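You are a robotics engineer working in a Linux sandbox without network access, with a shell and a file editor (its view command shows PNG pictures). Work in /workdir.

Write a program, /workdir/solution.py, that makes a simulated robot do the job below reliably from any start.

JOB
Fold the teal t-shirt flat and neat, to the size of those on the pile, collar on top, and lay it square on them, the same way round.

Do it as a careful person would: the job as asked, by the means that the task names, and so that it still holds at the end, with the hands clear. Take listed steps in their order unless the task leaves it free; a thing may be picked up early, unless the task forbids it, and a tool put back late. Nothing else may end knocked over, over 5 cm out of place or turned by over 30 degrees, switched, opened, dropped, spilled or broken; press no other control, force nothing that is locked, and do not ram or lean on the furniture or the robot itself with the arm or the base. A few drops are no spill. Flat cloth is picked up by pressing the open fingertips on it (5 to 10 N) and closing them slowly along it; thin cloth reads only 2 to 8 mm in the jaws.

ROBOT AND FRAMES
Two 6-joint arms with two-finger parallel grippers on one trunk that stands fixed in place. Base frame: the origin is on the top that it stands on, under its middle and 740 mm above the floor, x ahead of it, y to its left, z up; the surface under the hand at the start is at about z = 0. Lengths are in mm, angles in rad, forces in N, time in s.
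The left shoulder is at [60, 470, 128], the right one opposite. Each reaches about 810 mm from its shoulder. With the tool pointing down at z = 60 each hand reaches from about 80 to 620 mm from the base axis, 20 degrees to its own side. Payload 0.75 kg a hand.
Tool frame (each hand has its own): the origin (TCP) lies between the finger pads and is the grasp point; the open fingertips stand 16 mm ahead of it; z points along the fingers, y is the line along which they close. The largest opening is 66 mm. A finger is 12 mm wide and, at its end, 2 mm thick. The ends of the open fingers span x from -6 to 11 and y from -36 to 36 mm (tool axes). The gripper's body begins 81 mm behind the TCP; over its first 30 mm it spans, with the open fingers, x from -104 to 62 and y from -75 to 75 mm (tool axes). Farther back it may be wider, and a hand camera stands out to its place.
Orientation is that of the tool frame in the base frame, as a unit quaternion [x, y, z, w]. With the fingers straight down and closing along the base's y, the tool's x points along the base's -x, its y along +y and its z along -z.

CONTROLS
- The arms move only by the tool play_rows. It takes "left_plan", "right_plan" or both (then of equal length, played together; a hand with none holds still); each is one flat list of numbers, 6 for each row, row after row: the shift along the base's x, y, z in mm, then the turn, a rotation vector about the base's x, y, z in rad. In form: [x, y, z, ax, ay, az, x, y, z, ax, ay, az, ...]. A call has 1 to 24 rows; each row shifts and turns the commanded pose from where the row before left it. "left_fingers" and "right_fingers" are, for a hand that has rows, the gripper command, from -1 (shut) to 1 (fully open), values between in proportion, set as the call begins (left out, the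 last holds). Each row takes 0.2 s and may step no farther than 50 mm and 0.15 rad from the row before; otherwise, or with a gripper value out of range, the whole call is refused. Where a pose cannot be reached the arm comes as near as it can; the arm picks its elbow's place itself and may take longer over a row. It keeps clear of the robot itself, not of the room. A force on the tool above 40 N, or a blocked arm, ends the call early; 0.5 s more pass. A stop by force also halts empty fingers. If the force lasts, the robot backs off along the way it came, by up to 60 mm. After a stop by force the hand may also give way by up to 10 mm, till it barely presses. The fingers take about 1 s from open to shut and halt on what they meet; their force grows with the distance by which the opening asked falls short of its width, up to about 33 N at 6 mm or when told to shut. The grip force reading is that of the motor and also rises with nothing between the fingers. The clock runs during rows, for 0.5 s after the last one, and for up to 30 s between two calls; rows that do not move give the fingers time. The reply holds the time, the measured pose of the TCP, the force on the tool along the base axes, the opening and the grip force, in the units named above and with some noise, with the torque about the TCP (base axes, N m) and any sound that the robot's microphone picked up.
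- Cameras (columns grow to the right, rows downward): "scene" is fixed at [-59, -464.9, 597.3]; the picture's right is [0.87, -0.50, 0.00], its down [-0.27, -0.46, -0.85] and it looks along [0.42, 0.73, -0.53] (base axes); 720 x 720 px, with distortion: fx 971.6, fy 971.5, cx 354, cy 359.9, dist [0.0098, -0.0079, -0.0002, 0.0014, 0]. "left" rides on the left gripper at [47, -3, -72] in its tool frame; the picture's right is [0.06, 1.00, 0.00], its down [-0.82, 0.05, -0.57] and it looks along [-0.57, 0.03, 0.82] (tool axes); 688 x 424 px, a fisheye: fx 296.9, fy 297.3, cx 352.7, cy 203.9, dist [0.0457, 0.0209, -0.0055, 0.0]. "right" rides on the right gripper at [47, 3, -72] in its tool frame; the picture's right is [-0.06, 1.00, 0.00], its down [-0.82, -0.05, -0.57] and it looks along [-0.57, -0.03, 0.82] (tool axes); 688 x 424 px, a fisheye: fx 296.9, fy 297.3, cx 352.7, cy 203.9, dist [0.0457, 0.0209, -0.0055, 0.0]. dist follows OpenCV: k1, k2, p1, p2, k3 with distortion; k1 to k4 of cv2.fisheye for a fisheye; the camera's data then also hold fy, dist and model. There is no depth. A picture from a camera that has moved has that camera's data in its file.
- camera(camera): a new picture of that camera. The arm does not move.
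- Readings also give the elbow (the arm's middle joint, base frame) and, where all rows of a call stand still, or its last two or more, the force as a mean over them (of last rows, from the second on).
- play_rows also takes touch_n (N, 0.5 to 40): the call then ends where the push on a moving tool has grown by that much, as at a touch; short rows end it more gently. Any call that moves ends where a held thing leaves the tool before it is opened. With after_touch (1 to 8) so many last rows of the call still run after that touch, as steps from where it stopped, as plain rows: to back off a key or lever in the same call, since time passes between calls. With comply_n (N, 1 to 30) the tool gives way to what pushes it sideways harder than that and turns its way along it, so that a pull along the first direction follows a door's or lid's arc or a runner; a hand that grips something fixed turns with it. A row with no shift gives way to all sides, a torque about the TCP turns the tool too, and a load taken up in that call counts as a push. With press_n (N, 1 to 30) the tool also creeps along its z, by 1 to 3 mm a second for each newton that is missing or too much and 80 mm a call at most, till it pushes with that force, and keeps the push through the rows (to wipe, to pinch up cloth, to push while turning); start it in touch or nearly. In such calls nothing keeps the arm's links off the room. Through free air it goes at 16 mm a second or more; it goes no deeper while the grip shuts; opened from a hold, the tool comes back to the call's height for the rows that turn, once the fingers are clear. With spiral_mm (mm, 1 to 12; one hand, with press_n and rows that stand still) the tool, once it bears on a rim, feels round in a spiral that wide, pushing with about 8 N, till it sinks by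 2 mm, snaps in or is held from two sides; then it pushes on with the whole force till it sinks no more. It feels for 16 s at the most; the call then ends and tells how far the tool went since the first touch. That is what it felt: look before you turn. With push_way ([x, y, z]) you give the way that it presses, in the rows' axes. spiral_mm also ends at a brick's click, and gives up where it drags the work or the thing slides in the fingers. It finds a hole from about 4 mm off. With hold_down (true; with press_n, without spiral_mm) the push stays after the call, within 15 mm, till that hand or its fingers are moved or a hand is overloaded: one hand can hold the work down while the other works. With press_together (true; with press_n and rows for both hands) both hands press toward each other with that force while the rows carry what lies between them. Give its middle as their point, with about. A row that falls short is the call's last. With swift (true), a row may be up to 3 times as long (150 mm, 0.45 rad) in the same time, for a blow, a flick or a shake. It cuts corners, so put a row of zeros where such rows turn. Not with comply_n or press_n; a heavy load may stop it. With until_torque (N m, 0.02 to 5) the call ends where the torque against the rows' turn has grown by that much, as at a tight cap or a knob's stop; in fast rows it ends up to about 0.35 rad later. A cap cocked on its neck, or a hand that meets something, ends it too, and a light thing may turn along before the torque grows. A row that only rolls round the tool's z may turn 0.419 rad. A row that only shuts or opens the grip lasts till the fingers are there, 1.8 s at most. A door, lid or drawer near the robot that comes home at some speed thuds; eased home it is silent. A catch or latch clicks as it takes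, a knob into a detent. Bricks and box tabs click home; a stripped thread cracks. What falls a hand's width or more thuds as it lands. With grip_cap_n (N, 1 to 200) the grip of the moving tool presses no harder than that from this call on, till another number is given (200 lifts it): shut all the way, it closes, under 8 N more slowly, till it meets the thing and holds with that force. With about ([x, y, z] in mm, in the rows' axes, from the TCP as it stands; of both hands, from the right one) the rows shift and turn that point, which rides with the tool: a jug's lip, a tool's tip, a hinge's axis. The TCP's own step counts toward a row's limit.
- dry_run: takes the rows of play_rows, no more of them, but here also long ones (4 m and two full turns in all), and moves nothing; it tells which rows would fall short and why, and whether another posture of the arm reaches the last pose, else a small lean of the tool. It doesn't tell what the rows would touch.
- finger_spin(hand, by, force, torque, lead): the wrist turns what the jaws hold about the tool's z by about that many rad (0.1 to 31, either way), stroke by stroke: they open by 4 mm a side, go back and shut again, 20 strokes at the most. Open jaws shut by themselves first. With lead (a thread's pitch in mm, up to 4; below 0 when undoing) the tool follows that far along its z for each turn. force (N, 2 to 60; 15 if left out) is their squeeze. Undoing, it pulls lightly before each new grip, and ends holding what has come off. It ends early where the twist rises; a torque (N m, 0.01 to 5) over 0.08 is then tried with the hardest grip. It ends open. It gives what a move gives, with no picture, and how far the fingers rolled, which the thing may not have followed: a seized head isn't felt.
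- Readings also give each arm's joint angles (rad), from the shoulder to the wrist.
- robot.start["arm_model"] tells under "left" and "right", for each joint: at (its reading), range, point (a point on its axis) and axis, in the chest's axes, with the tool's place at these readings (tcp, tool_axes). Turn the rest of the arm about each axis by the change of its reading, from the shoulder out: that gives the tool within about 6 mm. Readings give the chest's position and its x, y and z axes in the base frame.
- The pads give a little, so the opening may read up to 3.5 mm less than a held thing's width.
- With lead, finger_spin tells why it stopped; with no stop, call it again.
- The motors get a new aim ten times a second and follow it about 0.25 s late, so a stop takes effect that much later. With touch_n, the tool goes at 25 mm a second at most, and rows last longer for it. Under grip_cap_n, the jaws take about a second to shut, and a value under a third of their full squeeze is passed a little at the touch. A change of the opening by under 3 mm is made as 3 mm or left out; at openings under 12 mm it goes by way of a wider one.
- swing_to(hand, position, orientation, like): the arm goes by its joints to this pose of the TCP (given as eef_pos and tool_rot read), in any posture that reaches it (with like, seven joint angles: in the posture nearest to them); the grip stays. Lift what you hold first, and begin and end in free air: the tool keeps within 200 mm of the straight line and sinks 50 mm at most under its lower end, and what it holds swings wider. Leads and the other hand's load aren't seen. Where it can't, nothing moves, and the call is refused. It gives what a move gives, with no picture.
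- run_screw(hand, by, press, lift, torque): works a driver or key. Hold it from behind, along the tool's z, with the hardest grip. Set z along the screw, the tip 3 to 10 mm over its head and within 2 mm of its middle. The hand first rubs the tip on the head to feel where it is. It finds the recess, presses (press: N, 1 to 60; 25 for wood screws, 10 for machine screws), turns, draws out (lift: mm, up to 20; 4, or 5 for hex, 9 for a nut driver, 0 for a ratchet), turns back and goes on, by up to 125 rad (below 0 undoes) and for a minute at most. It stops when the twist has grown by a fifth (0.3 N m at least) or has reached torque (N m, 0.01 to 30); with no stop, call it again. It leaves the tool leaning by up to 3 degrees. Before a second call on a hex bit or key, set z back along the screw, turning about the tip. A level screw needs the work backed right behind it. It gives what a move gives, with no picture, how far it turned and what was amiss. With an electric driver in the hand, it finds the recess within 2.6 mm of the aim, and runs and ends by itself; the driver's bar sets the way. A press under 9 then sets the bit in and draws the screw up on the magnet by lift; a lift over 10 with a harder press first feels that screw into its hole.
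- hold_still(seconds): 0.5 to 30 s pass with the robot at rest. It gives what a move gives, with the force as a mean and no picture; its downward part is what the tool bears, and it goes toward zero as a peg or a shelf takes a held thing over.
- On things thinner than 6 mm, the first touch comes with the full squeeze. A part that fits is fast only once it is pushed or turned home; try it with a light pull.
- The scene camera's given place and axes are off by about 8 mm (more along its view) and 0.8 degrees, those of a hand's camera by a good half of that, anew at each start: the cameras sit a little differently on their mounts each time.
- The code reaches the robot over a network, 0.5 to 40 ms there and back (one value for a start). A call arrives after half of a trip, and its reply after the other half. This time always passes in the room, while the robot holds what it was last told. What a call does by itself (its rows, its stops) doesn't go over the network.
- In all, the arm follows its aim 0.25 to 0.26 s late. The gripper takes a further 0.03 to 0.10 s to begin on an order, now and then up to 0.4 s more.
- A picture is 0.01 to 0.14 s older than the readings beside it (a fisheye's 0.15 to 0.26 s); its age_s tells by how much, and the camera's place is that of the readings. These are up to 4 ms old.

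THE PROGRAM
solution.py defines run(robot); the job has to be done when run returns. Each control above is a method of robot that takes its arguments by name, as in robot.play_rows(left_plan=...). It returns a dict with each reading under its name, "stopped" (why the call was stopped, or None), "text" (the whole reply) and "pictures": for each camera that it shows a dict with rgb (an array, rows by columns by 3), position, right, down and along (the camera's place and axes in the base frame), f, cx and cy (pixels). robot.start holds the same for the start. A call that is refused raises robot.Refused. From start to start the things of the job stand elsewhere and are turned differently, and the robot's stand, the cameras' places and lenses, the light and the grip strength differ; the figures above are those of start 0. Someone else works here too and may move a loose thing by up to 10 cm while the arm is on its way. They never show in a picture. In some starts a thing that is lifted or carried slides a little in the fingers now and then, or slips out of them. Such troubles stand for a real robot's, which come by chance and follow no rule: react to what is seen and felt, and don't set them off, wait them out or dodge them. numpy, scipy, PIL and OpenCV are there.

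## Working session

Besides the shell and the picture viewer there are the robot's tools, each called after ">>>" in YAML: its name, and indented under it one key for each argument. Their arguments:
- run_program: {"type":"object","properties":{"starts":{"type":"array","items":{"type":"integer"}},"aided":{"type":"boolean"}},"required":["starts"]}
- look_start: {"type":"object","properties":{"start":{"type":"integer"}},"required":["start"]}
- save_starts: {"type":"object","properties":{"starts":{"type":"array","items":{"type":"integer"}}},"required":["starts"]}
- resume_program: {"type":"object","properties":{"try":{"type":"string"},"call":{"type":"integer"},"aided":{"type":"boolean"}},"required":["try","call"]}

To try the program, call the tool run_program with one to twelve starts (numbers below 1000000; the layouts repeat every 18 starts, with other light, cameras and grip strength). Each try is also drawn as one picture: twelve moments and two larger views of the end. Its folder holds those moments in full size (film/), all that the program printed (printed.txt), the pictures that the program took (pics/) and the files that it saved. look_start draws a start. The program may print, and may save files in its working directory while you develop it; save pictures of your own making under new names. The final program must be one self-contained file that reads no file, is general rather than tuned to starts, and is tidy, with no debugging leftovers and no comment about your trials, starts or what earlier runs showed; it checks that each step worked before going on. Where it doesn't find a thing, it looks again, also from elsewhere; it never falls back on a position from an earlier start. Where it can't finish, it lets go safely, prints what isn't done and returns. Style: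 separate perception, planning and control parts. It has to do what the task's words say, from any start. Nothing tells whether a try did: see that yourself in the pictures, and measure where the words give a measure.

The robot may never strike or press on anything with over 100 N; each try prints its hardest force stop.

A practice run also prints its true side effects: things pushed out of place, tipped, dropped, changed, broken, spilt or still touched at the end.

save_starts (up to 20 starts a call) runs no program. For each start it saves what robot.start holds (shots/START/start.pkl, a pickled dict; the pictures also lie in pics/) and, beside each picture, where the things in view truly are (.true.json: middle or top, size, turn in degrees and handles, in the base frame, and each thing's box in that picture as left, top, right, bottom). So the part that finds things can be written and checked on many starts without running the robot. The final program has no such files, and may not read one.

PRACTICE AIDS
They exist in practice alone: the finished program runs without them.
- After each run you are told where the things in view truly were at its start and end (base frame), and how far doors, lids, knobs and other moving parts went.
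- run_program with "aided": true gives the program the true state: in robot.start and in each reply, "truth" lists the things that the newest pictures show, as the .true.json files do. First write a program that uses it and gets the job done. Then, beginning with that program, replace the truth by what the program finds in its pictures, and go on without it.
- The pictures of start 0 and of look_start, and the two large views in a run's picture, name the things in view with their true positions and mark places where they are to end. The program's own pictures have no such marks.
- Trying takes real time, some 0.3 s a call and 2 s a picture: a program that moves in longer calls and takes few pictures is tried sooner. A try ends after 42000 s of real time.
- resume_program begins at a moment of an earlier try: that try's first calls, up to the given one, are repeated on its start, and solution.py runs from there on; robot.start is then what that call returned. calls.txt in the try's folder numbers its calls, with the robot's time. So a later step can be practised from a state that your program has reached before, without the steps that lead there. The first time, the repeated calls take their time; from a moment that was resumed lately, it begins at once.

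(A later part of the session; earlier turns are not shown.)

```bash
cd /workdir/dev && cat src/30_planning.py
```

```text
# ---------------------------------------------------------------- planning: arm postures

DOWN = Rot.from_quat([0, 1, 0, 0])
YAW_MIDDLE = {'left': -55.0, 'right': 55.0}  # the wrist rolls half a turn either way from about here
HAND_BALLS = np.array([  # x, y, z, radius in tool axes: fingers, body, both cameras, wrist
    [0, -22, -50, 20], [0, 22, -50, 20], [0, -48, -96, 30], [0, 48, -96, 30], [44, 0, -88, 22],
    [-55, 0, -105, 25], [-95, 0, -125, 38], [0, 0, -140, 38], [0, 0, -200, 44]], float)
ARM_BALLS = np.array([[0.2, 32], [0.4, 32], [0.6, 32], [0.8, 32], [1.0, 45]])  # part of the way to the elbow, radius
BALL_RADII = np.r_[HAND_BALLS[:, 3], ARM_BALLS[:, 1]]
POLE = ((0.0, 60.0, 58.0), (60.0, 120.0, 40.0), (120.0, 900.0, 20.0))  # from z, to z, radius
WALL_HEIGHT = 340.0
LEAST_REACH = {'left': 130.0, 'right': 235.0}  # of the wrist; the right elbow has no room to lean back
SIDE_LIMIT = 550.0  # a wall may stand right beside an arm's plate
TILTS = np.array([t for t in itertools.product(np.arange(-80, 81, 8.0), repeat=2) if np.hypot(*t) <= 80])
FORBIDDEN = 10000.0
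HOVER = 65.0


def rotation(yaw, tilt):
    """The tool pointing down, turned by yaw, its fingers then leaned by the vector tilt."""
    yaw, tilt = np.radians(yaw), np.radians(tilt)
    zero = np.zeros_like(yaw)
    lean = Rot.from_rotvec(np.stack([tilt[..., 1], -tilt[..., 0], zero], -1))
    return lean * Rot.from_rotvec(np.stack([zero, zero, yaw], -1)) * DOWN


@dataclass
class Pose:
    """Where the fingertips are and how the tool is turned; at yaw 0 they close along y."""
    tip: np.ndarray
    yaw: float = 0.0
    tilt: np.ndarray = field(default_factory=lambda: np.zeros(2))

    @classmethod
    def of(cls, hand, tip, rot):
        z = rot.apply(UP)
        tilt = unit(z[:2]) * math.degrees(math.acos(np.clip(-z[2], -1, 1)))
        yaw = heading((rot.inv() * rotation(0.0, tilt)).inv().apply([1, 0, 0]) * [1, -1, 1])
        return cls(tip, YAW_MIDDLE[hand] + wrap(yaw - YAW_MIDDLE[hand]), tilt)

    @property
    def rot(self):
        return rotation(self.yaw, self.tilt)

    def moved(self, shift):
        return replace(self, tip=self.tip + shift)

    def drawn_back(self, by):
        return self.moved(-by * self.rot.apply(UP))

    def blend(self, other, part):
        return Pose(*(a + (b - a) * part for a, b in
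                      ((self.tip, other.tip), (self.yaw, other.yaw), (self.tilt, other.tilt))))


def postures(hand, tip, yaw, tilt):
    """For many tool turns at one tip place: the balls that bound the arm, and how far it is overstrained."""
    tool = rotation(yaw, tilt).as_matrix()
    x, y, z = np.moveaxis(tool, -1, 0)
    tcp = tip - TIP * z
    elbow, wrist, hinge = arm_links(hand, tcp, z)
    reach, upper, fore = wrist - SHOULDER[hand], unit(elbow - SHOULDER[hand]), unit(wrist - elbow)
    twist = np.arctan2(dot(hinge, z), dot(np.cross(hinge, fore), z))
    pitch = np.arccos(dot(fore, z))
    roll = np.degrees(np.arctan2(reach[:, 1], reach[:, 0])) - yaw
    roll = np.radians(roll + wrap(np.degrees(np.arctan2(dot(fore, y), -dot(fore, x))) - roll))
    beyond = (pitch - 2.03, 0.35 - pitch, abs(twist) - 1.7, abs(roll) - 2.8,
              np.arccos(upper[:, 2]) - 1.4, np.arccos(dot(upper, fore)) - 2.8)  # rad
    strain = 100 * np.maximum(beyond, 0).sum(0) + np.maximum(np.linalg.norm(reach, axis=1) - 588, 0)
    strain += np.maximum(LEAST_REACH[hand] - np.linalg.norm(reach[:, :2], axis=1), 0)
    hand_balls = tcp[:, None] + np.einsum('nij,bj->nbi', tool, HAND_BALLS[:, :3])
    arm_balls = wrist[:, None] + ARM_BALLS[:, :1] * (elbow - wrist)[:, None]
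    return np.concatenate([hand_balls, arm_balls], 1), strain


def room_clearance(room, balls):
    """The least gap between each set of balls and the table, the wall, the pole and the pile."""
    z = balls[..., 2] - room.table
    gaps = [z + 6, SIDE_LIMIT - abs(balls[..., 1]),
            np.maximum(-room.wall.local(balls)[..., 0], z - WALL_HEIGHT)]
    from_pole = np.hypot(balls[..., 0], balls[..., 1])
    gaps += [np.hypot(np.maximum(from_pole - radius, 0), np.maximum(z - top, 0)) for _, top, radius in POLE]
    if room.pile:
        pile = room.pile
        outside = np.maximum(abs(pile.frame.local(balls)) - [pile.length / 2, pile.width / 2], 0)
        gaps.append(np.hypot(np.linalg.norm(outside, axis=-1), np.maximum(balls[..., 2] - pile.top, 0)))
    return (np.min(gaps, 0) - BALL_RADII).min(-1)


def crowding(gap):
    return FORBIDDEN * (gap < 8) + 20 * np.maximum(8 - gap, 0) + 0.6 * np.maximum(30 - gap, 0)


def best_poses(room, choices, back=0.0):
    """choices: hand -> (tip, yaws, tilts, costs). Gives the cheapest poses that keep clear, and their cost.

    With back, they must also keep clear when drawn back that far along the fingers.
    """
    rated = {}
    for hand, (tip, yaw, tilt, cost) in choices.items():
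        balls, strain = postures(hand, tip, yaw, tilt)
        if back:
            drawn_back, more = postures(hand, tip - back * rotation(yaw, tilt).apply(UP), yaw, tilt)
            strain, cost = np.maximum(strain, more), cost + crowding(room_clearance(room, drawn_back))
        cost = cost + FORBIDDEN * (strain > 0) + 20 * strain + crowding(room_clearance(room, balls))
        order = np.argsort(cost)
        order = np.r_[order[:40], order[40:600:8]]
        rated[hand] = order, cost[order], balls[order]
    if len(rated) == 1:
        picks, total = [0], next(iter(rated.values()))[1][0]
    else:
        (_, cost_a, balls_a), (_, cost_b, balls_b) = rated.values()
        apart = np.linalg.norm(balls_a[:, None, :, None] - balls_b[None, :, None], axis=-1)
        cost = cost_a[:, None] + cost_b + crowding((apart - BALL_RADII[:, None] - BALL_RADII).min((2, 3)))
        picks, total = np.unravel_index(cost.argmin(), cost.shape), cost.min()
    poses = {}
    for (hand, (tip, yaw, tilt, _)), pick in zip(choices.items(), picks):
        index = rated[hand][0][pick]
        poses[hand] = Pose(np.asarray(tip, float), float(yaw[index]), tilt[index])
    return poses, float(total)


def free_choices(wish, before=None, twists=(0, -15, 15, -30, 30, -45, 45, -60, 60)):
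    """Any turn of the tool, priced by how far it is from the wish and from the pose before."""
    yaw = np.repeat(wish.yaw + np.array(twists, float), len(TILTS))
    tilt = np.tile(TILTS + wish.tilt, (len(twists), 1))
    cost = 0.8 * abs(yaw - wish.yaw) + np.linalg.norm(tilt - wish.tilt, axis=1)
    if before:
        cost += 0.01 * ((yaw - before.yaw) ** 2 + ((tilt - before.tilt) ** 2).sum(1))
    return wish.tip, yaw, tilt, cost


def pinch_choices(tip, yaw, slack, wished_tilt):
    """Turns that keep both fingertips level: the tool may lean only about the line along which they close."""
    twist, lean = (g.ravel() for g in np.meshgrid(np.arange(-slack, slack + 1, 5.0), np.arange(-48, 49, 3.0)))
    turn = np.radians(yaw + twist)
    tilt = lean[:, None] * np.c_[np.cos(turn), np.sin(turn)]
    return tip, yaw + twist, tilt, 1.5 * abs(twist) + np.linalg.norm(tilt - wished_tilt, axis=1)


def plan_path(room, wishes, start=None):
    """wishes: a list of hand -> Pose. Gives the nearest poses that can be had, and their cost."""
    path, total = [], 0.0
    for wish in wishes:
        before = path[-1] if path else start or {}
        poses, cost = best_poses(room, {h: free_choices(w, before.get(h)) for h, w in wish.items()})
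        path.append(poses)
        total += cost
    return path, total


@dataclass
class Grasp:
    """A place on the cloth's outline and how to pinch it."""
    point: np.ndarray
    outward: np.ndarray
    closing: float  # the heading along which the fingers close
    opening: float
    inset: float = 5.0
    kind: str = 'corner'  # or 'edge', 'lobe'
    slack: float = 15.0
    lean: float = 0.0  # wished for, with the fingers pointing inward

    @property
    def centre(self):
        return self.point - self.inset * self.outward


@dataclass
class Way:
    """Where a hand carries what it holds: the place, how far that is turned, and the wished lean of the fingers."""
    tip: np.ndarray
    turn: float = 0.0
    tilt: np.ndarray = field(default_factory=lambda: np.zeros(2))


def plan_carry(room, grasps, legs):
    """The pinch poses from which the legs (lists of hand -> Way) are carried out best, the legs' poses, the cost."""
    plans = []
    ways = [way for leg in legs for way in leg]
    for flips in itertools.product((-90, 90), repeat=len(grasps)):
        yaws = {h: YAW_MIDDLE[h] + wrap(g.closing + flip - YAW_MIDDLE[h]) for (h, g), flip in zip(grasps.items(), flips)}
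        pinch, cost = best_poses(room, {h: pinch_choices(np.r_[g.centre, room.table], yaws[h], g.slack, -g.lean * g.outward)
                                        for h, g in grasps.items()}, HOVER)
        if plans and cost > FORBIDDEN:
            continue
        wishes = [{h: Pose(w.tip, pinch[h].yaw + w.turn, w.tilt) for h, w in way.items()} for way in ways]
        path, more = plan_path(room, wishes, pinch)
        plans.append((3 * cost + more, pinch, path))
    cost, pinch, path = min(plans, key=lambda plan: plan[0])
    ends = np.cumsum([len(leg) for leg in legs])
    return pinch, [path[end - len(leg):end] for end, leg in zip(ends, legs)], cost


def span_of(poses):
    return distance(poses['left'].tip, poses['right'].tip)


def spread(poses, wider):
    half = unit(poses['left'].tip - poses['right'].tip) * wider / 2
    return {'left': poses['left'].moved(half), 'right': poses['right'].moved(-half)}


def plan_travel(room, start, goal):
    """A way for empty hands over the things on the table."""
    level = room.table + 130
    a, b = ({h: p.moved(UP * max(level - p.tip[2], 0)) for h, p in poses.items()} for poses in (start, goal))
    far = max(max(distance(a[h].tip, b[h].tip) / 110, abs(a[h].yaw - b[h].yaw) / 40) for h in goal)
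    wishes = [{h: a[h].blend(b[h], part) for h in goal} for part in np.linspace(0, 1, 2 + int(far))]
    return plan_path(room, wishes)[0] + [goal]
```

```bash
cd /workdir/dev && cat src/35_handlings.py
```

```text
# ---------------------------------------------------------------- planning: how the shirt is handled

SIDES = {'left': 1, 'right': -1}
PLACES = np.array(list(itertools.product(np.arange(420.0, 561, 10), np.arange(-40.0, 261, 10))))
BODY_LENGTH, HALF_BODY, HALF_SPAN = 425.0, 157.0, 240.0


@dataclass
class Handling:
    """Two pinches, the legs (ways, mm a row) along which they are carried, and where the fingers slip off to."""
    name: str
    grasps: dict
    press: float
    legs: list
    away: dict


def choose_handling(room, handlings):
    """The first of these that the arms can do, else the one they come nearest to; with its poses and their cost."""
    plans = []
    for handling in handlings:
        plans.append((handling, *plan_carry(room, handling.grasps, [ways for ways, _ in handling.legs])))
        if plans[-1][-1] < FORBIDDEN:
            break
    return min(plans, key=lambda plan: plan[-1])


@dataclass
class Hold:
    """The line between the two pinches: the left hand is on its frame's left."""
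    frame: Frame
    half: float
    floor: float
    leans: dict

    @classmethod
    def of(cls, grasps, room, stretch=0.0):
        left, right = (grasps[h].centre for h in HANDS)
        return cls(Frame((left + right) / 2, heading(left - right) - 90), distance(left, right) / 2 + stretch, room.table,
                   {h: g.lean for h, g in grasps.items()})

    def over(self, frame, ahead, height, lean=0.0):
        """The hands' ways with the line across frame, so far ahead of it and so high."""
        turn = wrap(frame.angle - self.frame.angle)
        return {h: Way(np.r_[frame.point(ahead, side * self.half), self.floor + height], turn,
                       lean * frame.ahead - side * self.leans[h] * frame.left) for h, side in SIDES.items()}

    def along(self, frame, stations):
        return [self.over(frame, *station) for station in stations]


def table_clearance(room, points):
    """How far places on the table lie from the wall, the pole's foot, the arms' plates and the pile."""
    pile = room.pile
    from_pile = abs(pile.frame.local(points)) - [pile.length / 2 + 10, pile.width / 2 + 10]
    from_plates = np.maximum(points[..., 0] - 170, 370 - abs(points[..., 1]))
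    return np.min([-room.wall.local(points)[..., 0], np.linalg.norm(points, axis=-1) - POLE[0][2], from_plates,
                   from_pile.max(-1), 450 - points[..., 1]], 0)


def choose_place(room, outline, visits, angles, wrists=()):
    """The frame in which cloth of this half outline lies clear and the visits (hand, a, b, height) are easiest.

    wrists are places (hand, a, b) over which a wrist must get for the next pinch.
    """
    outline = np.array(outline, float)
    outline = np.concatenate([np.linspace(p, q, 6) for p, q in zip(outline, outline[1:])])
    outline = np.concatenate([outline * [1, part] for part in np.linspace(-1, 1, 7)])
    options = []
    for angle in angles:
        turn = Frame(np.zeros(2), angle)
        cost = (np.maximum(30 - table_clearance(room, PLACES[:, None] + turn.point(*outline.T)).min(1), 0) / 6) ** 2
        for hand, a, b, height in visits:
            tip = PLACES + turn.point(a, b)
            out = np.linalg.norm(tip - SHOULDER[hand][:2], axis=1)
            beyond = np.hypot(out, height + WRIST + TIP - SHOULDER[hand][2]) - 560
            cost += (np.maximum(beyond, 0) / 80) ** 2 + (np.maximum(beyond - 225, 0) / 6) ** 2
            cost += (np.maximum(200 - out, 0) / 25) ** 2 + (np.maximum(135 - np.linalg.norm(tip, axis=1), 0) / 20) ** 2
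            cost += (np.maximum(room.wall.local(tip)[:, 0] + 70, 0) / 25) ** 2 * (height < WALL_HEIGHT)
        for hand, a, b in wrists:
            cost += (np.maximum(np.linalg.norm(PLACES + turn.point(a, b) - SHOULDER[hand][:2], axis=1) - 555, 0) / 8) ** 2
        options.append((cost.min(), Frame(PLACES[cost.argmin()], angle)))
    return min(options, key=lambda option: option[0])[1]


def both_hands(a, half, height):
    return [(hand, a, side * half, height) for hand, side in SIDES.items()]


def plan_sleeve_stretch(room, shirt, ends):
    """Lifts the heap by its sleeve ends, draws them apart, and lays it down with the hem towards the robot."""
    middle = shirt.points.mean(0)
    grasps = {h: Grasp(end, unit(end - middle), 100, 43, 0, 'lobe', 30) for h, end in zip(HANDS, sorted(ends, key=lambda p: -p[1]))}
    wide = replace(Hold.of(grasps, room), frame=Frame(middle, 0.0), half=HALF_SPAN - 15)
    place = choose_place(room, [(25, 0), (25, HALF_SPAN), (-60, HALF_SPAN), (-70, HALF_BODY + 20), (-300, HALF_BODY + 20), (-300, 0)],
                         both_hands(0, wide.half, 35) + both_hands(-270, wide.half, 370), [0])
    lift = [{h: Way(np.r_[g.centre, room.table + 190]) for h, g in grasps.items()},
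            replace(wide, half=170).over(place, -200, 370), wide.over(place, -270, 370)]
    lay = wide.along(place, [(-280, 300), (-220, 220), (-130, 130), (-40, 70), (0, 35)])
    yield Handling('sleeves', grasps, 6, [(lift, 35), (lay, 30)], {h: np.zeros(2) for h in HANDS})


def plan_hem_hang(room, corners):
    """Hangs the shirt from its hem's corners and lays it out flat with the collar away from the robot."""
    hem = Frame(np.mean(corners, 0), heading(corners[0] - corners[1]) - 90)
    outward = [unit(side * hem.left - hem.ahead) for side in SIDES.values()]
    grasps = {h: Grasp(corner, out, heading(out), 33, 5, 'corner', 10) for h, corner, out in zip(HANDS, corners, outward)}
    hold, length = Hold.of(grasps, room), BODY_LENGTH
    place = choose_place(room, [(0, 0), (-95, HALF_SPAN - 15), (-195, 200), (-170, HALF_BODY), (-length, HALF_BODY), (-length, 0)],
                         both_hands(10, hold.half, length) + both_hands(-length, hold.half, 10),
                         np.arange(-25, 1, 2.5), [('left', -170, -75), ('right', 130 - length, -75)])
    lift = hold.along(hold.frame, [(70, 150), (150, 320)]) + hold.along(place, [(-70, length + 35), (10, length + 15)])
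    lay = hold.along(place, [(10, length + 5), (-45, length - 28), (-220, 215), (-330, 110, 15), (25 - length, 35, 30)])
    yield Handling('hem', grasps, 6, [(lift, 35), (lay, 28), (hold.along(place, [(10 - length, 10, 30)]), 15)],
                   {h: 12 * unit(side * place.left - place.ahead) for h, side in SIDES.items()})


FOLD = dict(half=88, inset=6, open=(44, 54), zig=44, press=7)


def plan_side_folds(room, shirt, chest, corners):
    """Hangs the shirt from its right fold line and lays it down in a zigzag, which tucks both sides under."""
    v = FOLD
    half, length = v['half'], BODY_LENGTH
    held = half - v['inset']
    hem = Frame(np.mean(corners, 0), heading(corners[0] - corners[1]) - 90)
    ends = [shirt.edge(chest.point(room.pile.length / 2 - 20, -held), chest.ahead, 45),
            shirt.edge(hem.point(0, -held), -hem.ahead, 45)]
    line = unit(ends[0] - ends[1])
    grasps = {h: Grasp(end, side * line, heading(line) + 90, opening, 10, 'edge')
              for (h, side), end, opening in zip(SIDES.items(), ends, v['open'])}
    hold = Hold.of(grasps, room, 7)
    visits = [(hand, a, b, height) for hand, a in zip(HANDS, (-30, 10 - length))
              for b, height in ((-110, 360), (50, 170), (0, 100), (-half, 10))]
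    strip = choose_place(room, [(0, 0), (0, half + 10), (-length, half + 10), (-length, 0)],
                         visits + both_hands(-length / 2, half, 0), np.arange(-10, 6, 2.5))
    place = Frame(strip.point(-10 - length / 2), strip.angle - 90)
    z = v['zig']
    lift = hold.along(hold.frame, [(-40, 130), (-90, 260)]) + hold.along(place, [(z + 10, 362), (z + 70, 362)])
    legs = [(lift, 35), (hold.along(place, [(z + 62, 326)]), 18),
            (hold.along(place, [(z - 15, 251), (z - 95, 180)]), 25),
            (hold.along(place, [(-35, 145), (0, 97, -15), (held - 20, 40, -30)]), 22),
            (hold.along(place, [(held + 2, 16, -30)]), 15)]
    yield Handling('sides', grasps, v['press'], legs, {h: 10 * place.ahead for h in HANDS})


STACK = dict(inset=46, open=66, fold=9, pleat=26, press=9, stretch=2, lean=dict(left=44, right=4))


def plan_stacking(room, shirt, chest):
    """Lifts the strip at its middle, so that the halves hang back to back, and lays it on the pile, collar first."""
    pile, v = room.pile, STACK
    front = pile.length / 2
    edges = [shirt.edge(chest.point(-front - v['fold'], side * pile.width / 2), side * chest.left, 45) for side in SIDES.values()]
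    grasps = {h: Grasp(edge, side * chest.left, chest.angle, v['open'], v['inset'], 'edge', 0, v['lean'][h])
              for (h, side), edge in zip(SIDES.items(), edges)}
    hold = Hold.of(grasps, room, v['stretch'])
    lift = hold.along(hold.frame, [(35, 90), (85, 175), (100, 260)])
    hold = replace(hold, floor=pile.top)
    hang = pile.length + v['fold'] - v['pleat']
    for drag in (25, 10, -5):
        start = front + drag
        legs = [(lift + hold.along(pile.frame, [(start + 8, hang + 42)]), 25),
                (hold.along(pile.frame, [(start, hang + 15)]), 12),
                (hold.along(pile.frame, [(start - 45, hang - 25)]), 18),
                (hold.along(pile.frame, [(0, front), (58 - front, 48)]), 20),
                (hold.along(pile.frame, [(v['pleat'] - front, 20)]), 12)]
        yield Handling('stack', grasps, v['press'], legs, {h: -10 * pile.frame.ahead for h in HANDS})
```

```bash
cd /workdir/dev && cat src/40_control.py src/45_skills.py debug.py e11.py
```

```text
# ---------------------------------------------------------------- control

MAX_ROWS = 24
MAX_TURN = 0.135  # rad in one row
FULL_OPENING = 66.0


class Arms:
    """Moves the hands in corrected coordinates: what the cameras showed to be wrong in the readings is taken out."""

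    def __init__(self, robot):
        self.robot = robot
        self.reading = robot.start
        self.offsets = {h: np.zeros(6) for h in HANDS}

    def read_tool(self, hand):
        return np.array(self.reading[hand + '_eef_pos'], float), Rot.from_quat(self.reading[hand + '_tool_rot'])

    def pose(self, hand):
        tcp, tool = turn_joints(hand, *self.read_tool(hand), self.offsets[hand])
        return Pose.of(hand, tcp + TIP * tool.apply(UP), tool)

    def poses(self, hands=HANDS):
        return {h: self.pose(h) for h in hands}

    def gap(self, hand):
        return self.reading[hand + '_finger_gap']

    def rows(self, hand, poses):
        tool = Rot.concatenate([p.rot for p in poses])
        tcp, tool = turn_joints(hand, np.array([p.tip for p in poses]) - TIP * tool.apply(UP), tool, -self.offsets[hand])
        return np.c_[np.diff(tcp, axis=0), (tool[1:] * tool[:-1].inv()).as_rotvec()]

    def play(self, rows, opening=None, **how):
        """Plays rows (hand -> array) in as many calls as they need."""
        count = len(next(iter(rows.values())))
        if opening is not None:
            opening = opening if isinstance(opening, dict) else dict.fromkeys(rows, opening)
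            how.update({h + '_fingers': 2 * opening[h] / FULL_OPENING - 1 for h in rows})
        for first in range(0, count, MAX_ROWS):
            plans = {h + '_plan': r[first:first + MAX_ROWS].ravel().tolist() for h, r in rows.items()}
            self.reading = self.robot.play_rows(**plans, **how)
            if self.reading['stopped']:
                raise Trouble('a move was stopped: ' + self.reading['stopped'])

    def follow(self, path, step=40.0, opening=None, rest=0):
        """Goes from the present poses through path (a list of hand -> Pose), at most step mm a row."""
        hands = list(path[0])
        track = {h: [self.pose(h)] for h in hands}
        for goal in path:
            count = 1
            for h in hands:
                a, b = track[h][-1], goal[h]
                turn = math.radians(math.hypot(b.yaw - a.yaw, distance(a.tilt, b.tilt)))
                turn = max(turn, 1.1 * (b.rot * a.rot.inv()).magnitude())
                count = max(count, math.ceil(distance(a.tip, b.tip) / step), math.ceil(turn / MAX_TURN))
            for h in hands:
                a = track[h][-1]
                track[h] += [a.blend(goal[h], (i + 1) / count) for i in range(count)]
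        for t in track.values():
            t[-1:] = [t[-2].blend(t[-1], 0.7)] + t[-1:] * (1 + rest)  # the last row is split so as to stop softly
        self.play({h: self.rows(h, t) for h, t in track.items()}, opening)

    def stand(self, hands, rows, opening=None, **how):
        self.play({h: np.zeros((rows, 6)) for h in hands}, opening, **how)

    def picture(self, hand):
        return self.robot.camera(camera=hand)['pictures'][hand]


# ---------------------------------------------------------------- skills

CAMERA_FROM_TIP = np.array([47.0, 0.0, -88.0])
TABLE_CHART = Chart.around(Frame(np.array([310.0, 40.0]), 0.0), 760, 1000, 2.0)
PARKED = {'left': Pose(np.array([300.0, 330.0, 260.0])), 'right': Pose(np.array([300.0, -300.0, 250.0]))}
FIRST_LOOKS = [
    {'left': ((160, 170, 340), 0, (-8, 0)), 'right': ((120, -230, 340), 0, (-24, 8))},
    {'left': ((330, 140, 330), 0, (-16, 0)), 'right': ((340, -240, 290), 0, (-16, 0))},
    {'left': ((200, 40, 230), -20, (0, 0)), 'right': ((190, -330, 220), 20, (-8, 8))},
    {'left': ((210, 290, 280), -35, (0, 0)), 'right': ((220, -70, 270), 0, (-16, 0))}]
SURVEY_LOOKS = [Pose(np.array(tip, float), 0.0, np.array(tilt, float)) for tip, tilt in (
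    ((140, 160, 360), (-8, -8)), ((290, 270, 360), (-8, -8)), ((380, 90, 340), (-8, -16)))]
HELD = 0.9  # the least opening that tells of cloth in the jaws


class Worker:
    """Looks and handles cloth."""

    def __init__(self, robot):
        self.arms = Arms(robot)
        self.room = Room()
        self.mounts = {}

    def note(self, what, *data):
        pass

    def view(self, hand):
        view = View.of(hand, self.arms.picture(hand), *self.arms.read_tool(hand))
        return self.mounts[hand].corrected(view) if self.mounts else view

    def travel(self, goal, exact=False):
        if not exact:
            goal = plan_path(self.room, [goal])[0][0]
        self.arms.follow(plan_travel(self.room, self.arms.poses(goal), goal), 45, FULL_OPENING, rest=2)

    def calibrate(self):
        """Looks from several places, learns the errors of cameras and arms, and finds the pile and the wall."""
        views = []
        for look in FIRST_LOOKS:
            self.travel({h: Pose(np.array(tip, float), yaw, np.array(tilt, float)) for h, (tip, yaw, tilt) in look.items()})
            views += [self.view(h) for h in HANDS]
        self.note('first', views)
        self.mounts, places = adjust_mounts(views, {h: find_mount([v for v in views if v.hand == h]) for h in HANDS})
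        self.arms.offsets = {h: mount.offsets for h, mount in self.mounts.items()}
        views = [self.mounts[v.hand].corrected(v) for v in views]
        spot = find_print_spot(draw_map(views, self.mounts, TABLE_CHART, 50))[0]
        top = float(np.median(places[np.linalg.norm(places[:, :2] - spot, axis=1) < 70, 2]))
        self.room.pile = find_folded(draw_map(views, self.mounts, Chart.around(Frame(spot, 0), 400, 400, 1.5), top), top)
        self.room.wall = find_wall(draw_map(views, self.mounts, TABLE_CHART, self.room.table)) or self.room.wall
        self.room.pile = self.look_at_pile(top)

    def look_at_pile(self, top):
        frame, views = self.room.pile.frame, []
        for ahead in (-45, 15, 75):
            pose = Pose(np.zeros(3), frame.angle, -20 * frame.ahead)
            tip = np.r_[frame.point(ahead), top + 220] - pose.rot.apply(CAMERA_FROM_TIP)
            self.travel({'left': PARKED['left'], 'right': pose.moved(tip)})
            views.append(self.view('right'))
        top_map = draw_map(views, self.mounts, Chart.around(frame, 460, 460, 1.0), top)
        self.note('pile', views, top_map)
        return find_folded(top_map, top)

    def survey(self):
        """The loose shirt, seen from above by the left camera."""
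        views = []
        for look in SURVEY_LOOKS:
            self.travel({'left': look, 'right': PARKED['right']})
            views.append(self.view('left'))
        table_map = draw_map(views, self.mounts, TABLE_CHART, self.room.table + 5, self.room)
        self.note('survey', views, table_map)
        return Shirt.on(table_map)

    def aim(self, hand, grasp, shirt):
        """The grasp as a close look shows it."""
        view = self.view(hand)
        close = draw_map([view], self.mounts, Chart.around(Frame(grasp.point, 0.0), 180, 180, 1.0), self.room.table + 4, self.room)
        shift, differs = find_shift(shirt.map, close)
        point, near = grasp.point + shift, Shirt(close, close.cloth)
        self.note('aim', view, close, grasp, shift, differs)
        if differs > 0.15:
            raise Trouble('the shirt is not where it was seen')
        if grasp.kind == 'corner':
            point = near.extreme(grasp.outward, point, 22)
        elif grasp.kind == 'edge':
            point = near.edge(point, grasp.outward, 22)
        return replace(grasp, point=point)

    def pinch(self, shirt, grasps, poses, press):
        hands = list(grasps)
        self.travel({h: p.drawn_back(HOVER) for h, p in poses.items()}, exact=True)
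        poses = {h: replace(p, tip=np.r_[self.aim(h, grasps[h], shirt).centre, self.room.table]) for h, p in poses.items()}
        self.arms.follow([{h: p.moved(28 * UP) for h, p in poses.items()}], 25, {h: g.opening for h, g in grasps.items()}, rest=1)
        self.arms.follow([{h: p.moved(10 * UP) for h, p in poses.items()}], 15)
        self.arms.stand(hands, 5, press_n=press, push_way=[0, 0, -1])
        self.note('pressed', poses)
        self.arms.stand(hands, 6, 0, press_n=press, push_way=[0, 0, -1])
        self.note('shut', poses)
        pinched = self.arms.poses(hands)
        self.room.table = float(np.mean([p.tip[2] for p in pinched.values()])) - 1
        self.arms.follow([{h: p.moved(35 * UP) for h, p in pinched.items()}], 18)
        self.note('lifted', poses)
        self.check_hold(hands)
        return pinched

    def check_hold(self, hands):
        for hand in hands:
            if self.arms.gap(hand) < HELD:
                raise Trouble(f'the {hand} hand holds no cloth')

    def let_go(self, hands, away, opening=24):
        """Opens a little and draws the fingers off the cloth in the direction away (hand -> vector)."""
        self.arms.stand(hands, 1, opening)
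        poses = self.arms.poses(hands)
        off = {h: p.moved(np.r_[away[h], 12]) for h, p in poses.items()}
        clear = plan_path(self.room, [{h: p.drawn_back(30).moved(30 * UP) for h, p in off.items()}])[0]
        self.arms.follow([off] + clear, 20)

    def handle(self, shirt, handlings):
        handling, pinch, paths, cost = choose_handling(self.room, handlings)
        grasps = handling.grasps
        self.note('plan', handling, cost)
        wider = span_of(self.pinch(shirt, grasps, pinch, handling.press)) - span_of(pinch)
        for path, (_, step) in zip(paths, handling.legs):
            path = [spread(poses, wider) for poses in path]
            self.arms.follow(path, step)
            self.note('at', path[-1])
            self.check_hold(grasps)
        if max(distance(self.arms.pose(h).tip, p.tip) for h, p in path[-1].items()) > 7:
            self.arms.follow(path[-1:], step)
            self.note('at', path[-1])
        self.let_go(list(grasps), handling.away)

# ---------------------------------------------------------------- development only
import pickle, time, zlib
T0 = time.time()
LAYOUT = {(312,22):0,(338,93):1,(220,99):2,(220,106):3,(330,46):4,(225,177):5,(305,108):6,(219,73):7,(205,139):8,(335,42):9,(285,159):10,(327,42):11,(327,69):12,(286,-5):13,(317,104):14,(342,35):15,(266,68):16,(322,146):17}
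def plain(o):
    if isinstance(o, Rot): return ('Rot', o.as_quat())
    if hasattr(o, '__dataclass_fields__'): return (type(o).__name__, {k: plain(getattr(o, k)) for k in o.__dataclass_fields__})
    if isinstance(o, dict): return {k: plain(v) for k, v in o.items()}
    if isinstance(o, (list, tuple)): return [plain(v) for v in o]
    return o
def log(*a):
    with open('log.txt', 'a') as f: print(*a, file=f)
np.set_printoptions(suppress=True, precision=1, linewidth=200)
class Logged(Worker):
    count = 0
    stage = ''
    truth = None
    def __init__(self, robot):
        super().__init__(robot)
        self.truth = robot.start.get('truth')
        def picture(hand):
            r = robot.camera(camera=hand)
            self.truth = r.get('truth')
            return r['pictures'][hand]
        self.arms.picture = picture
        play = self.arms.play
        rows = robot.play_rows
        class Proxy:
            start = robot.start
            def __getattr__(_, name): return getattr(robot, name)
            def play_rows(_, **k):
                r = rows(**k)
                with open('moves.pkl', 'ab') as f: pickle.dump((self.stage, k, {a: b for a, b in r.items() if a not in ('pictures', 'truth')}), f)
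                return r
        with open('moves.pkl', 'ab') as f: pickle.dump(('start', {}, {a: b for a, b in robot.start.items() if a not in ('pictures', 'truth')}), f)
        self.arms.robot = Proxy()
        def played(*a, **k):
            try: play(*a, **k)
            finally:
                for key, v in self.arms.reading.items():
                    if 'reach' in key or 'sound' in key or 'heard' in key: log('   !!', self.stage, self.arms.reading['t'], key[:30], str(v)[:110])
        self.arms.play = played
    def own(self):
        for t in self.truth or []:
            if 'own_corners' in t: return t
    def note(self, what, *data):
        a = self.arms
        s = f"{self.stage} {what} t={a.reading['t']} w={time.time()-T0:.0f}"
        if what in ('pressed', 'shut', 'lifted', 'at'):
            for h, p in data[0].items():
                q = a.pose(h)
                s += f" | {h[0]} {np.round(p.tip).astype(int)} e={q.tip - p.tip} yaw={q.yaw:.0f} tilt={np.round(q.tilt).astype(int)} g={a.gap(h)} F={np.round(a.reading[h+'_force']).astype(int)}"
            log(s)
            if what == 'lifted' and getattr(self, 'closeups', False):
                self.note('closeup', [self.view(h) for h in data[0]])
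            if what == 'lifted': self.legs = 0
            if what == 'at':
                self.legs += 1
                if self.stage + str(self.legs) in getattr(self, 'scenes', ''): self.scene()
            return
        if what == 'plan': return log(s, data[0].name, 'cost', round(data[1]), 'end', [np.round(w.tip) for w in data[0].legs[-1][0][-1].values()])
        if what == 'aim': s += f" {data[0].hand} shift={data[3]} differs={data[4]:.3f}"
        t = self.own()
        if what in ('survey', 'scene') and t: s += f" open={t['lies_open']} top={t['top_z']} own={np.round(t['own_corners']).astype(int).tolist()} neck={t['neck']}"
        log(s)
        self.count += 1
        data = [d for d in data if not isinstance(d, Map) or what == 'aim']
        with open(f'{self.count:03d}_{self.stage}_{what}.pkl', 'wb') as f:
            f.write(zlib.compress(pickle.dumps(plain(dict(data=data, room=self.room, mounts=self.mounts, truth=self.truth))), 1))
    def scene(self):
        p = self.arms.picture('scene')
        cv2.imwrite(f'{self.count:03d}_{self.stage}_scene{self.arms.reading["t"]}.jpg', p['rgb'][..., ::-1])
        t = self.own()
        if t: log(self.stage, 'scene', f"top={t['top_z']} own={np.round(t['own_corners']).astype(int).tolist()} neck={t['neck']}")

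def hem_corners(shirt, f):
    return [shirt.extreme(unit(-f.ahead + s * f.left)) for s in (1, -1)]
K_VAR = [dict(inset=40), dict(inset=47), dict(inset=54)]
J_VAR = [dict(open=(40, 50)), dict(open=(46, 56), half=85, zig=47)]
ORDER = [0, 1, 2, 4, 6, 7, 3, 11, 9, 13, 5, 16]

def run(robot):
    W = Logged(robot); W.closeups = True; W.scenes = 'K2 K3'
    k = ORDER.index(LAYOUT[tuple(int(v) for v in W.own()['centre'][:2])])
    STACK.update(K_VAR[k % 3]); FOLD.update(J_VAR[k % 2])
    log('variant', FOLD, STACK)
    try:
        W.calibrate(); room = W.room
        log(room.table, room.wall, room.pile.frame, room.pile.length, room.pile.width, room.pile.top)
        W.stage = 'A'; shirt = W.survey()
        W.handle(shirt, plan_sleeve_stretch(room, shirt, find_sleeve_ends(shirt)))
        W.stage = 'B'; shirt = W.survey()
        W.handle(shirt, plan_hem_hang(room, hem_corners(shirt, Frame(np.zeros(2), 0.0))))
        W.stage = 'J'; shirt = W.survey(); chest, score = find_chest(shirt.map, room.pile)
        W.handle(shirt, plan_side_folds(room, shirt, chest, hem_corners(shirt, chest)))
        W.stage = 'K'; shirt = W.survey(); chest, score = find_chest(shirt.map, room.pile)
        W.handle(shirt, plan_stacking(room, shirt, chest))
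        W.stage = 'Z'; p = W.look_at_pile(room.pile.top + 18)
        log('final', room.pile.frame.local(p.frame.origin), p.frame.angle - room.pile.frame.angle, p.length, p.width)
        W.travel(PARKED); W.scene()
    except Trouble as e:
        log('TROUBLE', e); print(W.stage, e)
        W.scene()
```

```bash
cd /workdir/dev && cat core.py t11.py t6.py t3.py build.sh fake2.py; ls ../runs/011_start0 | head -80; python3 t11.py 011
```

```text
import glob, pickle, time, sys, os
for _f in sorted(glob.glob('/workdir/dev/src/[0-4]*.py')): exec(compile(open(_f).read(), _f, 'exec'))
sys.path.insert(0,'/workdir/dev')
from mont import montage
np.set_printoptions(suppress=True,precision=1,linewidth=170)
def show(m, pts=(), mask=None, text=''):
    T=m.rgb[...,::-1].copy()
    if mask is not False: cv2.drawContours(T,cv2.findContours((m.cloth if mask is None else mask).astype(np.uint8),cv2.RETR_LIST,cv2.CHAIN_APPROX_NONE)[0],-1,(0,255,255),1)
    for p,c in pts:
        i=-m.chart.frame.local(p)/m.chart.cell; cv2.circle(T,(int(round(i[1])),int(round(i[0]))),3,c,1)
    cv2.putText(T,text,(3,T.shape[0]-6),0,.5,(0,0,255),1)
    return T
import zlib
def unplain(o):
    if isinstance(o, tuple) and len(o) == 2 and isinstance(o[0], str):
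        if o[0] == 'Rot': return Rot.from_quat(o[1])
        cls = globals()[o[0]]
        return cls(**{k: unplain(v) for k, v in o[1].items() if k in cls.__dataclass_fields__})
    if isinstance(o, dict): return {k: unplain(v) for k, v in o.items()}
    if isinstance(o, list): return [unplain(v) for v in o]
    return o
def rec(f): return unplain(pickle.loads(zlib.decompress(open(f, 'rb').read())))
def own(d):
    for t in d['truth'] or []:
        if 'own_corners' in t: return t
def survey_map(d, chart=None, hide=True):
    return draw_map(d['data'][0], d['mounts'], chart or TABLE_CHART, d['room'].table + 5, d['room'] if hide else None)
import json
def layout(n):
    th={}
    for c in ['scene','left','right']:
        for t in json.load(open(f'/workdir/shots/{n}/pics/000_{c}.true.json'))['things']: th[(t['name'],tuple(t['centre']))]=t
    p=max([t for t in th.values() if 'folded' in t['name']],key=lambda t:t['top_z']); c=np.array(p['corners'])[:,:2]; cs=c[np.argsort(c[:,0])]; d=cs[2]+cs[3]-cs[0]-cs[1]
    f=Frame(c.mean(0),heading(d)); f=Frame(f.point(7),f.angle)
    return Room(p['top_z']-60,Frame(np.array([580.,0]),0.),Pile(f,213,176,p['top_z']-3))
def plain(o):
    if isinstance(o, Rot): return ('Rot', o.as_quat())
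    if hasattr(o, '__dataclass_fields__'): return (type(o).__name__, {k: plain(getattr(o, k)) for k in o.__dataclass_fields__})
    if isinstance(o, dict): return {k: plain(v) for k, v in o.items()}
    if isinstance(o, (list, tuple)): return [plain(v) for v in o]
    return o
exec(open('/workdir/dev/core.py').read())
run=sys.argv[1]; ims=[]
for f in sorted(glob.glob(f'/workdir/runs/{run}_start*/*Z_pile.pkl'),key=lambda f:(int(f.split('start')[1].split('/')[0]),f)):
    d=rec(f); p=d['room'].pile; s=f.split('start')[1].split('/')[0]
    m=draw_map(d['data'][0],d['mounts'],Chart.around(p.frame,320,320,1.0),p.top+18)
    im=show(m,[],False,s); c=im.shape[0]//2
    cv2.rectangle(im,(int(c-p.width/2),int(c-p.length/2)),(int(c+p.width/2),int(c+p.length/2)),(0,0,255),1); ims.append(im)
    t=own(d)
    if t:
        q=max([t for t in d['truth'] if 'folded' in t['name']],key=lambda t:t['top_z']); c=np.array(q['corners'])[:,:2]; cs=c[np.argsort(c[:,0])]
        F=Frame(c.mean(0),heading(cs[2]+cs[3]-cs[0]-cs[1])); L=F.local(t['corners']); L=L[np.argsort(np.arctan2(L[:,1],L[:,0]))]
        print(s,'corners',L.round().astype(int).tolist(),'neck',F.local(t['neck']).round(),'hem',F.local(t['own_corners'][:2]).round().astype(int).tolist(),'thick',t['top_z']-q['top_z'],'| est',F.local(p.frame.origin).round(),round(p.frame.angle-F.angle))
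montage(ims,'/workdir/tmp/m.jpg',min(len(ims),3) if len(ims)<7 else 4,400)
exec(open('/workdir/dev/core.py').read())
run=sys.argv[1]; ims=[]
for s in sys.argv[2:]:
  for st in 'JK':
    fs=sorted(glob.glob(f'/workdir/runs/{run}_start{s}/*{st}_survey.pkl'))
    if not fs: continue
    d=rec(fs[0]); m=survey_map(d); sh=Shirt.on(m); ch,sc=find_chest(m,d['room'].pile)
    a,b=ch.local(sh.points).T
    row=' '.join(f"{b[abs(a-x)<2].max():.0f}/{b[abs(a-x)<2].min():.0f}" if (abs(a-x)<2).any() else '-' for x in (70,30,-30,-100,-200,-280))
    print(s,st,f'{sc:.2f} ang {ch.angle:.0f} a {a.min():.0f}..{a.max():.0f}',row)
exec(open('/workdir/dev/core.py').read())
run,pat=sys.argv[1:3]; ims=[]
ch=Chart.around(Frame(np.array([320.0,90.0]),0.0),580,620,1.3)
for f in sorted(glob.glob(f'/workdir/runs/{run}_start*/*{pat}.pkl'),key=lambda f:(int(f.split('start')[1].split('/')[0]),f)):
    if len(sys.argv)>3 and f.split('start')[1].split('/')[0] not in sys.argv[3:]: continue
    d=rec(f); m=survey_map(d,ch,False); t=own(d)
    pts=[(np.array(c[:2]),(0,0,255)) for c in t['own_corners']+[t['neck']]] if t else []
    ims.append(show(m,pts,False,f.split('start')[1]))
montage(ims,'/workdir/tmp/m.jpg',4 if len(ims)>6 else 3 if len(ims)>4 else 2,477 if len(ims)>6 else 600)
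#!/bin/bash
cd /workdir/dev; cat src/[0-4]*.py debug.py "$@" > ../solution.py
# rendered kinematic stand-in: python3 fake2.py START [stages]; shirt drawings follow the releases
import pickle, json, numpy as np, sys, os, importlib.util, cv2, math, shutil, time
from scipy.spatial.transform import Rotation as Rot
exec(open('/workdir/dev/lib0.py').read())
TEAL=(62,145,138)
def assets():
    f='/workdir/tmp/assets.pkl'
    if os.path.exists(f): return pickle.load(open(f,'rb'))
    def rect(s,name,z,c,ang):
        files,v,*_=pickle.load(open(f'/workdir/runs/006_start{s}/ba.pkl','rb')); k=[j for j,f in enumerate(files) if f.endswith(name+'.pkl')][0]
        pic=pickle.load(open(f'/workdir/runs/006_start{s}/c_{name}.pkl','rb'))['pic']; R=Rot.from_rotvec(v[k,:3],degrees=True)
        pic=dict(pic,position=pic['position']+v[k,3:],**{a:R.apply(pic[a]) for a in ('right','down','along')})
        A,B=np.meshgrid(np.arange(-200,200.),np.arange(-200,200.),indexing='ij'); t=math.radians(ang)
        P=np.stack([c[0]+A*math.cos(t)-B*math.sin(t),c[1]+A*math.sin(t)+B*math.cos(t),A*0+z],-1); uv=project(pic,P).astype(np.float32)
        im=cv2.remap(pic['rgb'],uv[...,0],uv[...,1],1); g=im.astype(float); m=((g[...,1]-g[...,0])/(g[...,1]+g[...,0]+15)>.2)
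        from scipy import ndimage
        m=ndimage.binary_fill_holes(ndimage.binary_closing(m,iterations=2)); l,_=ndimage.label(m); return im,l==l[200,200]
    pile=rect(5,'right_11',49,(214,-157),37.5); m=np.zeros((400,400),np.uint8)
    cv2.fillPoly(m,[np.array([(200+b,200+a) for a,b in [(-107,-85),(-107,85),(85,90),(107,52),(97,0),(107,-52),(85,-90)]])],1)
    im=pile[0].copy(); im[~pile[1]]=np.median(im[pile[1]],0)
    a=dict(pile=(im,m>0),heap=rect(5,'left_00',10,(225,177),48)); pickle.dump(a,open(f,'wb')); return a
AS=assets()
def drawing(poly,chest=None):
    im=np.zeros((800,800,3),np.uint8); im[:]=np.median(AS['pile'][0][AS['pile'][1]],0); m=np.zeros((800,800),np.uint8)
    if chest is not None: o=int(chest)+200; im[o+100:o+300,300:500]=AS['pile'][0][100:300,100:300]
    cv2.fillPoly(m,[np.array([(400+b,400+a) for a,b in poly],np.int32)],1); return im,m>0
def sym(half): return half+[(a,-b) for a,b in half[::-1]]
FLAT=sym([(200,0),(210,52),(175,125),(95,240),(15,200),(45,155),(-210,155)])
STRIP=sym([(200,0),(210,52),(190,90),(-210,90)])
SHAPES=dict(A=drawing(sym([(150,225),(100,225),(95,155),(-150,155)])),flat=drawing(FLAT,103),back=drawing(FLAT),strip=drawing(STRIP,103),backstrip=drawing(STRIP),
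    side=drawing([(200,0),(210,52),(175,125),(95,240),(15,200),(45,155),(-210,155),(-210,-90),(190,-90),(210,-52)]),
    side2=drawing([(a,-b) for a,b in [(200,0),(210,52),(175,125),(95,240),(15,200),(45,155),(-210,155),(-210,-90),(190,-90),(210,-52)]]),
    packet=AS['pile'],backpacket=drawing(sym([(97,0),(107,52),(85,90),(-107,90)])),heap=AS['heap'])
class Fake:
    class Refused(Exception): pass
    def __init__(s, n, script):
        s.start=pickle.load(open(f'/workdir/shots/{n}/start.pkl','rb')); th={}
        for c in ['scene','left','right']:
            for t in json.load(open(f'/workdir/shots/{n}/pics/000_{c}.true.json'))['things']: th[(t['name'],tuple(t['centre']))]=t
        s.start['truth']=s.truth=list(th.values()); s.st=dict(s.start); s.script=list(script); s.log=[]
        t=[t for t in s.truth if 'own_corners' in t][0]; c=np.array(t['own_corners']); d=c[3]-c[2]
        s.shirt=('heap',t['centre'][:2],math.degrees(math.atan2(d[1],d[0]))-90,4)
        p=max([t for t in s.truth if 'folded' in t['name']],key=lambda t:t['top_z']); c=np.array(p['corners'])[:,:2]; c=c[np.argsort(c[:,0])]; d=c[2]+c[3]-c[0]-c[1]
        s.pile=('pile',p['centre'][:2],math.degrees(math.atan2(d[1],d[0])),56)
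        s.cam={}; s.shut=False; rng=np.random.default_rng(0)
        s.table=np.clip(np.array([190,180,160])+cv2.GaussianBlur(rng.normal(0,40,(900,900)),(0,0),3)[...,None],0,255).astype(np.uint8); s.table[(WALL+400)//2:]=(100,112,130)
        for h in HANDS:
            p=s.start['pictures'][h]; R=Rot.from_quat(s.st[h+'_tool_rot']); r,c=np.indices((424,688)); x=(c-p['cx'])/p['f']; y=(r-p['cy'])/p['fy']; rr=np.hypot(x,y)+1e-9
            T=np.linspace(0,1.5,500); th=np.interp(rr,T*np.polyval(np.r_[p['dist'][::-1],1],T**2),T)
            ray=np.stack([np.sin(th)*x/rr,np.sin(th)*y/rr,np.cos(th)],-1); ax=R.inv().apply(np.array([p[k] for k in ('right','down','along')]))
            m=(np.hypot(c-352,r-204)>345).astype(np.uint8)
            for o in (-1,1):
                uv=project(p,np.array(s.st[h+'_eef_pos'])+R.apply([6,33.5*o,16])); cv2.fillPoly(m,[(np.array([[0,0],[-4,28],[55,300],[400,300],[400,60],[145,56]])*[o,1]+uv).astype(np.int32)],1)
            s.cam[h]=(R.inv().apply(p['position']-np.array(s.st[h+'_eef_pos'])),ax,ray@ax,m>0,p)
    def tips(s): return {h:np.array(s.st[h+'_eef_pos'])+Rot.from_quat(s.st[h+'_tool_rot']).apply([0,0,16]) for h in HANDS}
    def play_rows(s, **k):
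        s.st=dict(s.st); n=0; hs=[h for h in HANDS if h+'_plan' in k]
        for h in HANDS:
            if h in hs:
                r=np.reshape(k[h+'_plan'],(-1,6)); n=len(r); assert 0<n<=24
                assert np.linalg.norm(r[:,:3],axis=1).max()<=50 and np.linalg.norm(r[:,3:],axis=1).max()<=.15, (np.linalg.norm(r[:,:3],axis=1).max(), np.linalg.norm(r[:,3:],axis=1).max())
                R=Rot.from_quat(s.st[h+'_tool_rot']); p=np.array(s.st[h+'_eef_pos'])
                for v in r:
                    R=Rot.from_rotvec(v[3:])*R; p=p+v[:3]; q=ik(h,p,R)
                    if h=='right' and -470+305.9*math.sin(q[1])*math.sin(q[0])<-500: s.st['elbow reach']=f'{p.round()} {-470+305.9*math.sin(q[1])*math.sin(q[0]):.0f}'
                    if q[6]>603 or q[4]>2.2 or abs(q[5])>3.05: s.st[h+' hand out of reach']=f'{p.round()} {q.round(2)}'
                if 'press_n' in k: p[2]=1-R.apply([0,0,16])[2]
                s.st[h+'_eef_pos']=list(p); s.st[h+'_tool_rot']=list(R.as_quat())
                if h+'_fingers' in k: assert abs(k[h+'_fingers'])<=1; s.st[h+'_finger_gap']=max(3,33*(k[h+'_fingers']+1))
            else: assert h+'_fingers' not in k
        shut=any(s.st[h+'_finger_gap']<4 for h in HANDS)
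        if s.shut and not shut and s.script: s.shirt=s.script.pop(0)(s,s.tips())
        s.shut=shut; s.st['t']=round(s.st['t']+.2*n+.5,1); out=s.st; s.st={k:v for k,v in s.st.items() if 'reach' not in k}
        return out
    def hold_still(s,seconds): return s.st
    def camera(s, camera):
        if camera=='scene': return dict(pictures=s.start['pictures'],truth=s.truth)
        off,ax,ray,mask,p=s.cam[camera]; R=Rot.from_quat(s.st[camera+'_tool_rot']); pos=np.array(s.st[camera+'_eef_pos'])+R.apply(off); d=ray@R.as_matrix().T
        hit=lambda z:(pos[:2]+d[...,:2]*((z-pos[2])/np.minimum(d[...,2:],-1e-3))).clip(-5e3,5e3).astype(np.float32)
        P=hit(0); im=cv2.remap(s.table,(P[...,1]+900)/2,(P[...,0]+400)/2,1,borderMode=cv2.BORDER_REPLICATE)
        for name,c,ang,z in sorted((s.shirt,s.pile),key=lambda t:t[3]):
            tex,m=AS['pile'] if name=='pile' else SHAPES[name]; t=math.radians(ang); P=hit(z)-np.float32(c); o=len(tex)//2
            a=np.float32(P[...,0]*math.cos(t)+P[...,1]*math.sin(t)+o); b=np.float32(-P[...,0]*math.sin(t)+P[...,1]*math.cos(t)+o)
            w=cv2.remap(m.astype(np.float32),b,a,1)[...,None]; im=(im*(1-w)+w*cv2.remap(tex,b,a,1)).astype(np.uint8)
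        im[mask]=45; A=R.apply(ax)
        return dict(pictures={camera:dict(p,rgb=im,position=pos,right=A[0],down=A[1],along=A[2])},truth=s.truth)
WALL=int(os.environ.get('WALL',580))
mid=lambda t:(t['left'][:2]+t['right'][:2])/2
SCRIPT=[lambda s,t:('A',mid(t)-[110,0],0,4),lambda s,t:('flat',mid(t)+205*dirn(t),ang(t),4),
  lambda s,t:('strip',mid(t)-88*dirn(t)+10*np.array([-dirn(t)[1],dirn(t)[0]]),ang(t)+90,4),lambda s,t:('packet',mid(t)+94*dirn(t),ang(t),75)]
ang=lambda t:math.degrees(math.atan2(*(t['left']-t['right'])[1::-1]))-90
dirn=lambda t:np.array([math.cos(math.radians(ang(t))),math.sin(math.radians(ang(t)))])
if __name__=='__main__':
    if os.path.exists('/workdir/dev/script.py'): exec(open('/workdir/dev/script.py').read())
    for n in sys.argv[1:]:
        d=f'/workdir/tmp/fake{n}'; shutil.rmtree(d,ignore_errors=True); os.makedirs(d); os.chdir(d)
        spec=importlib.util.spec_from_file_location('sol','/workdir/solution.py'); m=importlib.util.module_from_spec(spec); sys.modules['sol']=m; spec.loader.exec_module(m)
        f=Fake(n,SCRIPT); t=time.time(); m.run(f); print(n,'t',f.st['t'],'cpu',round(time.time()-t))
001__first.pkl
002__pile.pkl
003_A_survey.pkl
004_A_aim.pkl
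005_A_aim.pkl
006_A_closeup.pkl
007_B_survey.pkl
008_B_aim.pkl
009_B_aim.pkl
010_B_closeup.pkl
011_J_survey.pkl
012_J_aim.pkl
013_J_aim.pkl
014_J_closeup.pkl
015_K_survey.pkl
016_K_aim.pkl
017_K_aim.pkl
018_K_closeup.pkl
018_K_scene217.0.jpg
018_K_scene218.6.jpg
019_Z_pile.pkl
019_Z_scene239.9.jpg
calls.txt
film
film.png
log.txt
moves.pkl
pics
printed.txt
solution.py
0 corners [[-78, -75], [107, -95], [98, 104], [-82, 80]] neck [119.   8.] hem [[123, 53], [102, -48]] thick 36.0 | est [21. -2.] 1
1 corners [[-88, -81], [111, -94], [102, 86], [-84, 88]] neck [112.   4.] hem [[92, 81], [71, -32]] thick 39.0 | est [17.  3.] 1
2 corners [[-90, -70], [110, -57], [99, 113], [-90, 86]] neck [109.  36.] hem [[95, 55], [87, -39]] thick 34.0 | est [8. 7.] 3
3 corners [[-81, -77], [91, -105], [133, 59], [-82, 80]] neck [109.  11.] hem [[81, 9], [65, -90]] thick 40.0 | est [18.  2.] 1
4 corners [[-85, -70], [106, -74], [98, 94], [-82, 80]] neck [108.   5.] hem [[101, 91], [90, -56]] thick 53.0 | est [15.  0.] 0
5 corners [[-85, -72], [108, -80], [109, 96], [-91, 78]] neck [114.  33.] hem [[104, 43], [82, -43]] thick 35.0 | est [10.  3.] 0
6 corners [[-87, -59], [103, -84], [104, 104], [-84, 83]] neck [110.  16.] hem [[105, 60], [84, -25]] thick 41.0 | est [12.  0.] 0
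7 corners [[-85, -76], [107, -88], [132, 54], [-84, 79]] neck [119.   3.] hem [[111, 19], [107, -56]] thick 37.0 | est [19.  4.] 2
9 corners [[-93, -68], [111, -89], [138, 39], [-71, 80]] neck [113.  -9.] hem [[117, 14], [77, -57]] thick 37.0 | est [16.  0.] -1
11 corners [[-86, -84], [104, -75], [80, 114], [-97, 99]] neck [115.   2.] hem [[90, 41], [66, -52]] thick 37.0 | est [10.  8.] 3
13 corners [[-82, -89], [96, -118], [123, 68], [-83, 70]] neck [122. -17.] hem [[123, 41], [107, -73]] thick 42.0 | est [16.  1.] 0
16 corners [[-109, -69], [100, -86], [103, 90], [-84, 82]] neck [113.   1.] hem [[108, 4], [61, -44]] thick 37.0 | est [18.  3.] 0
```

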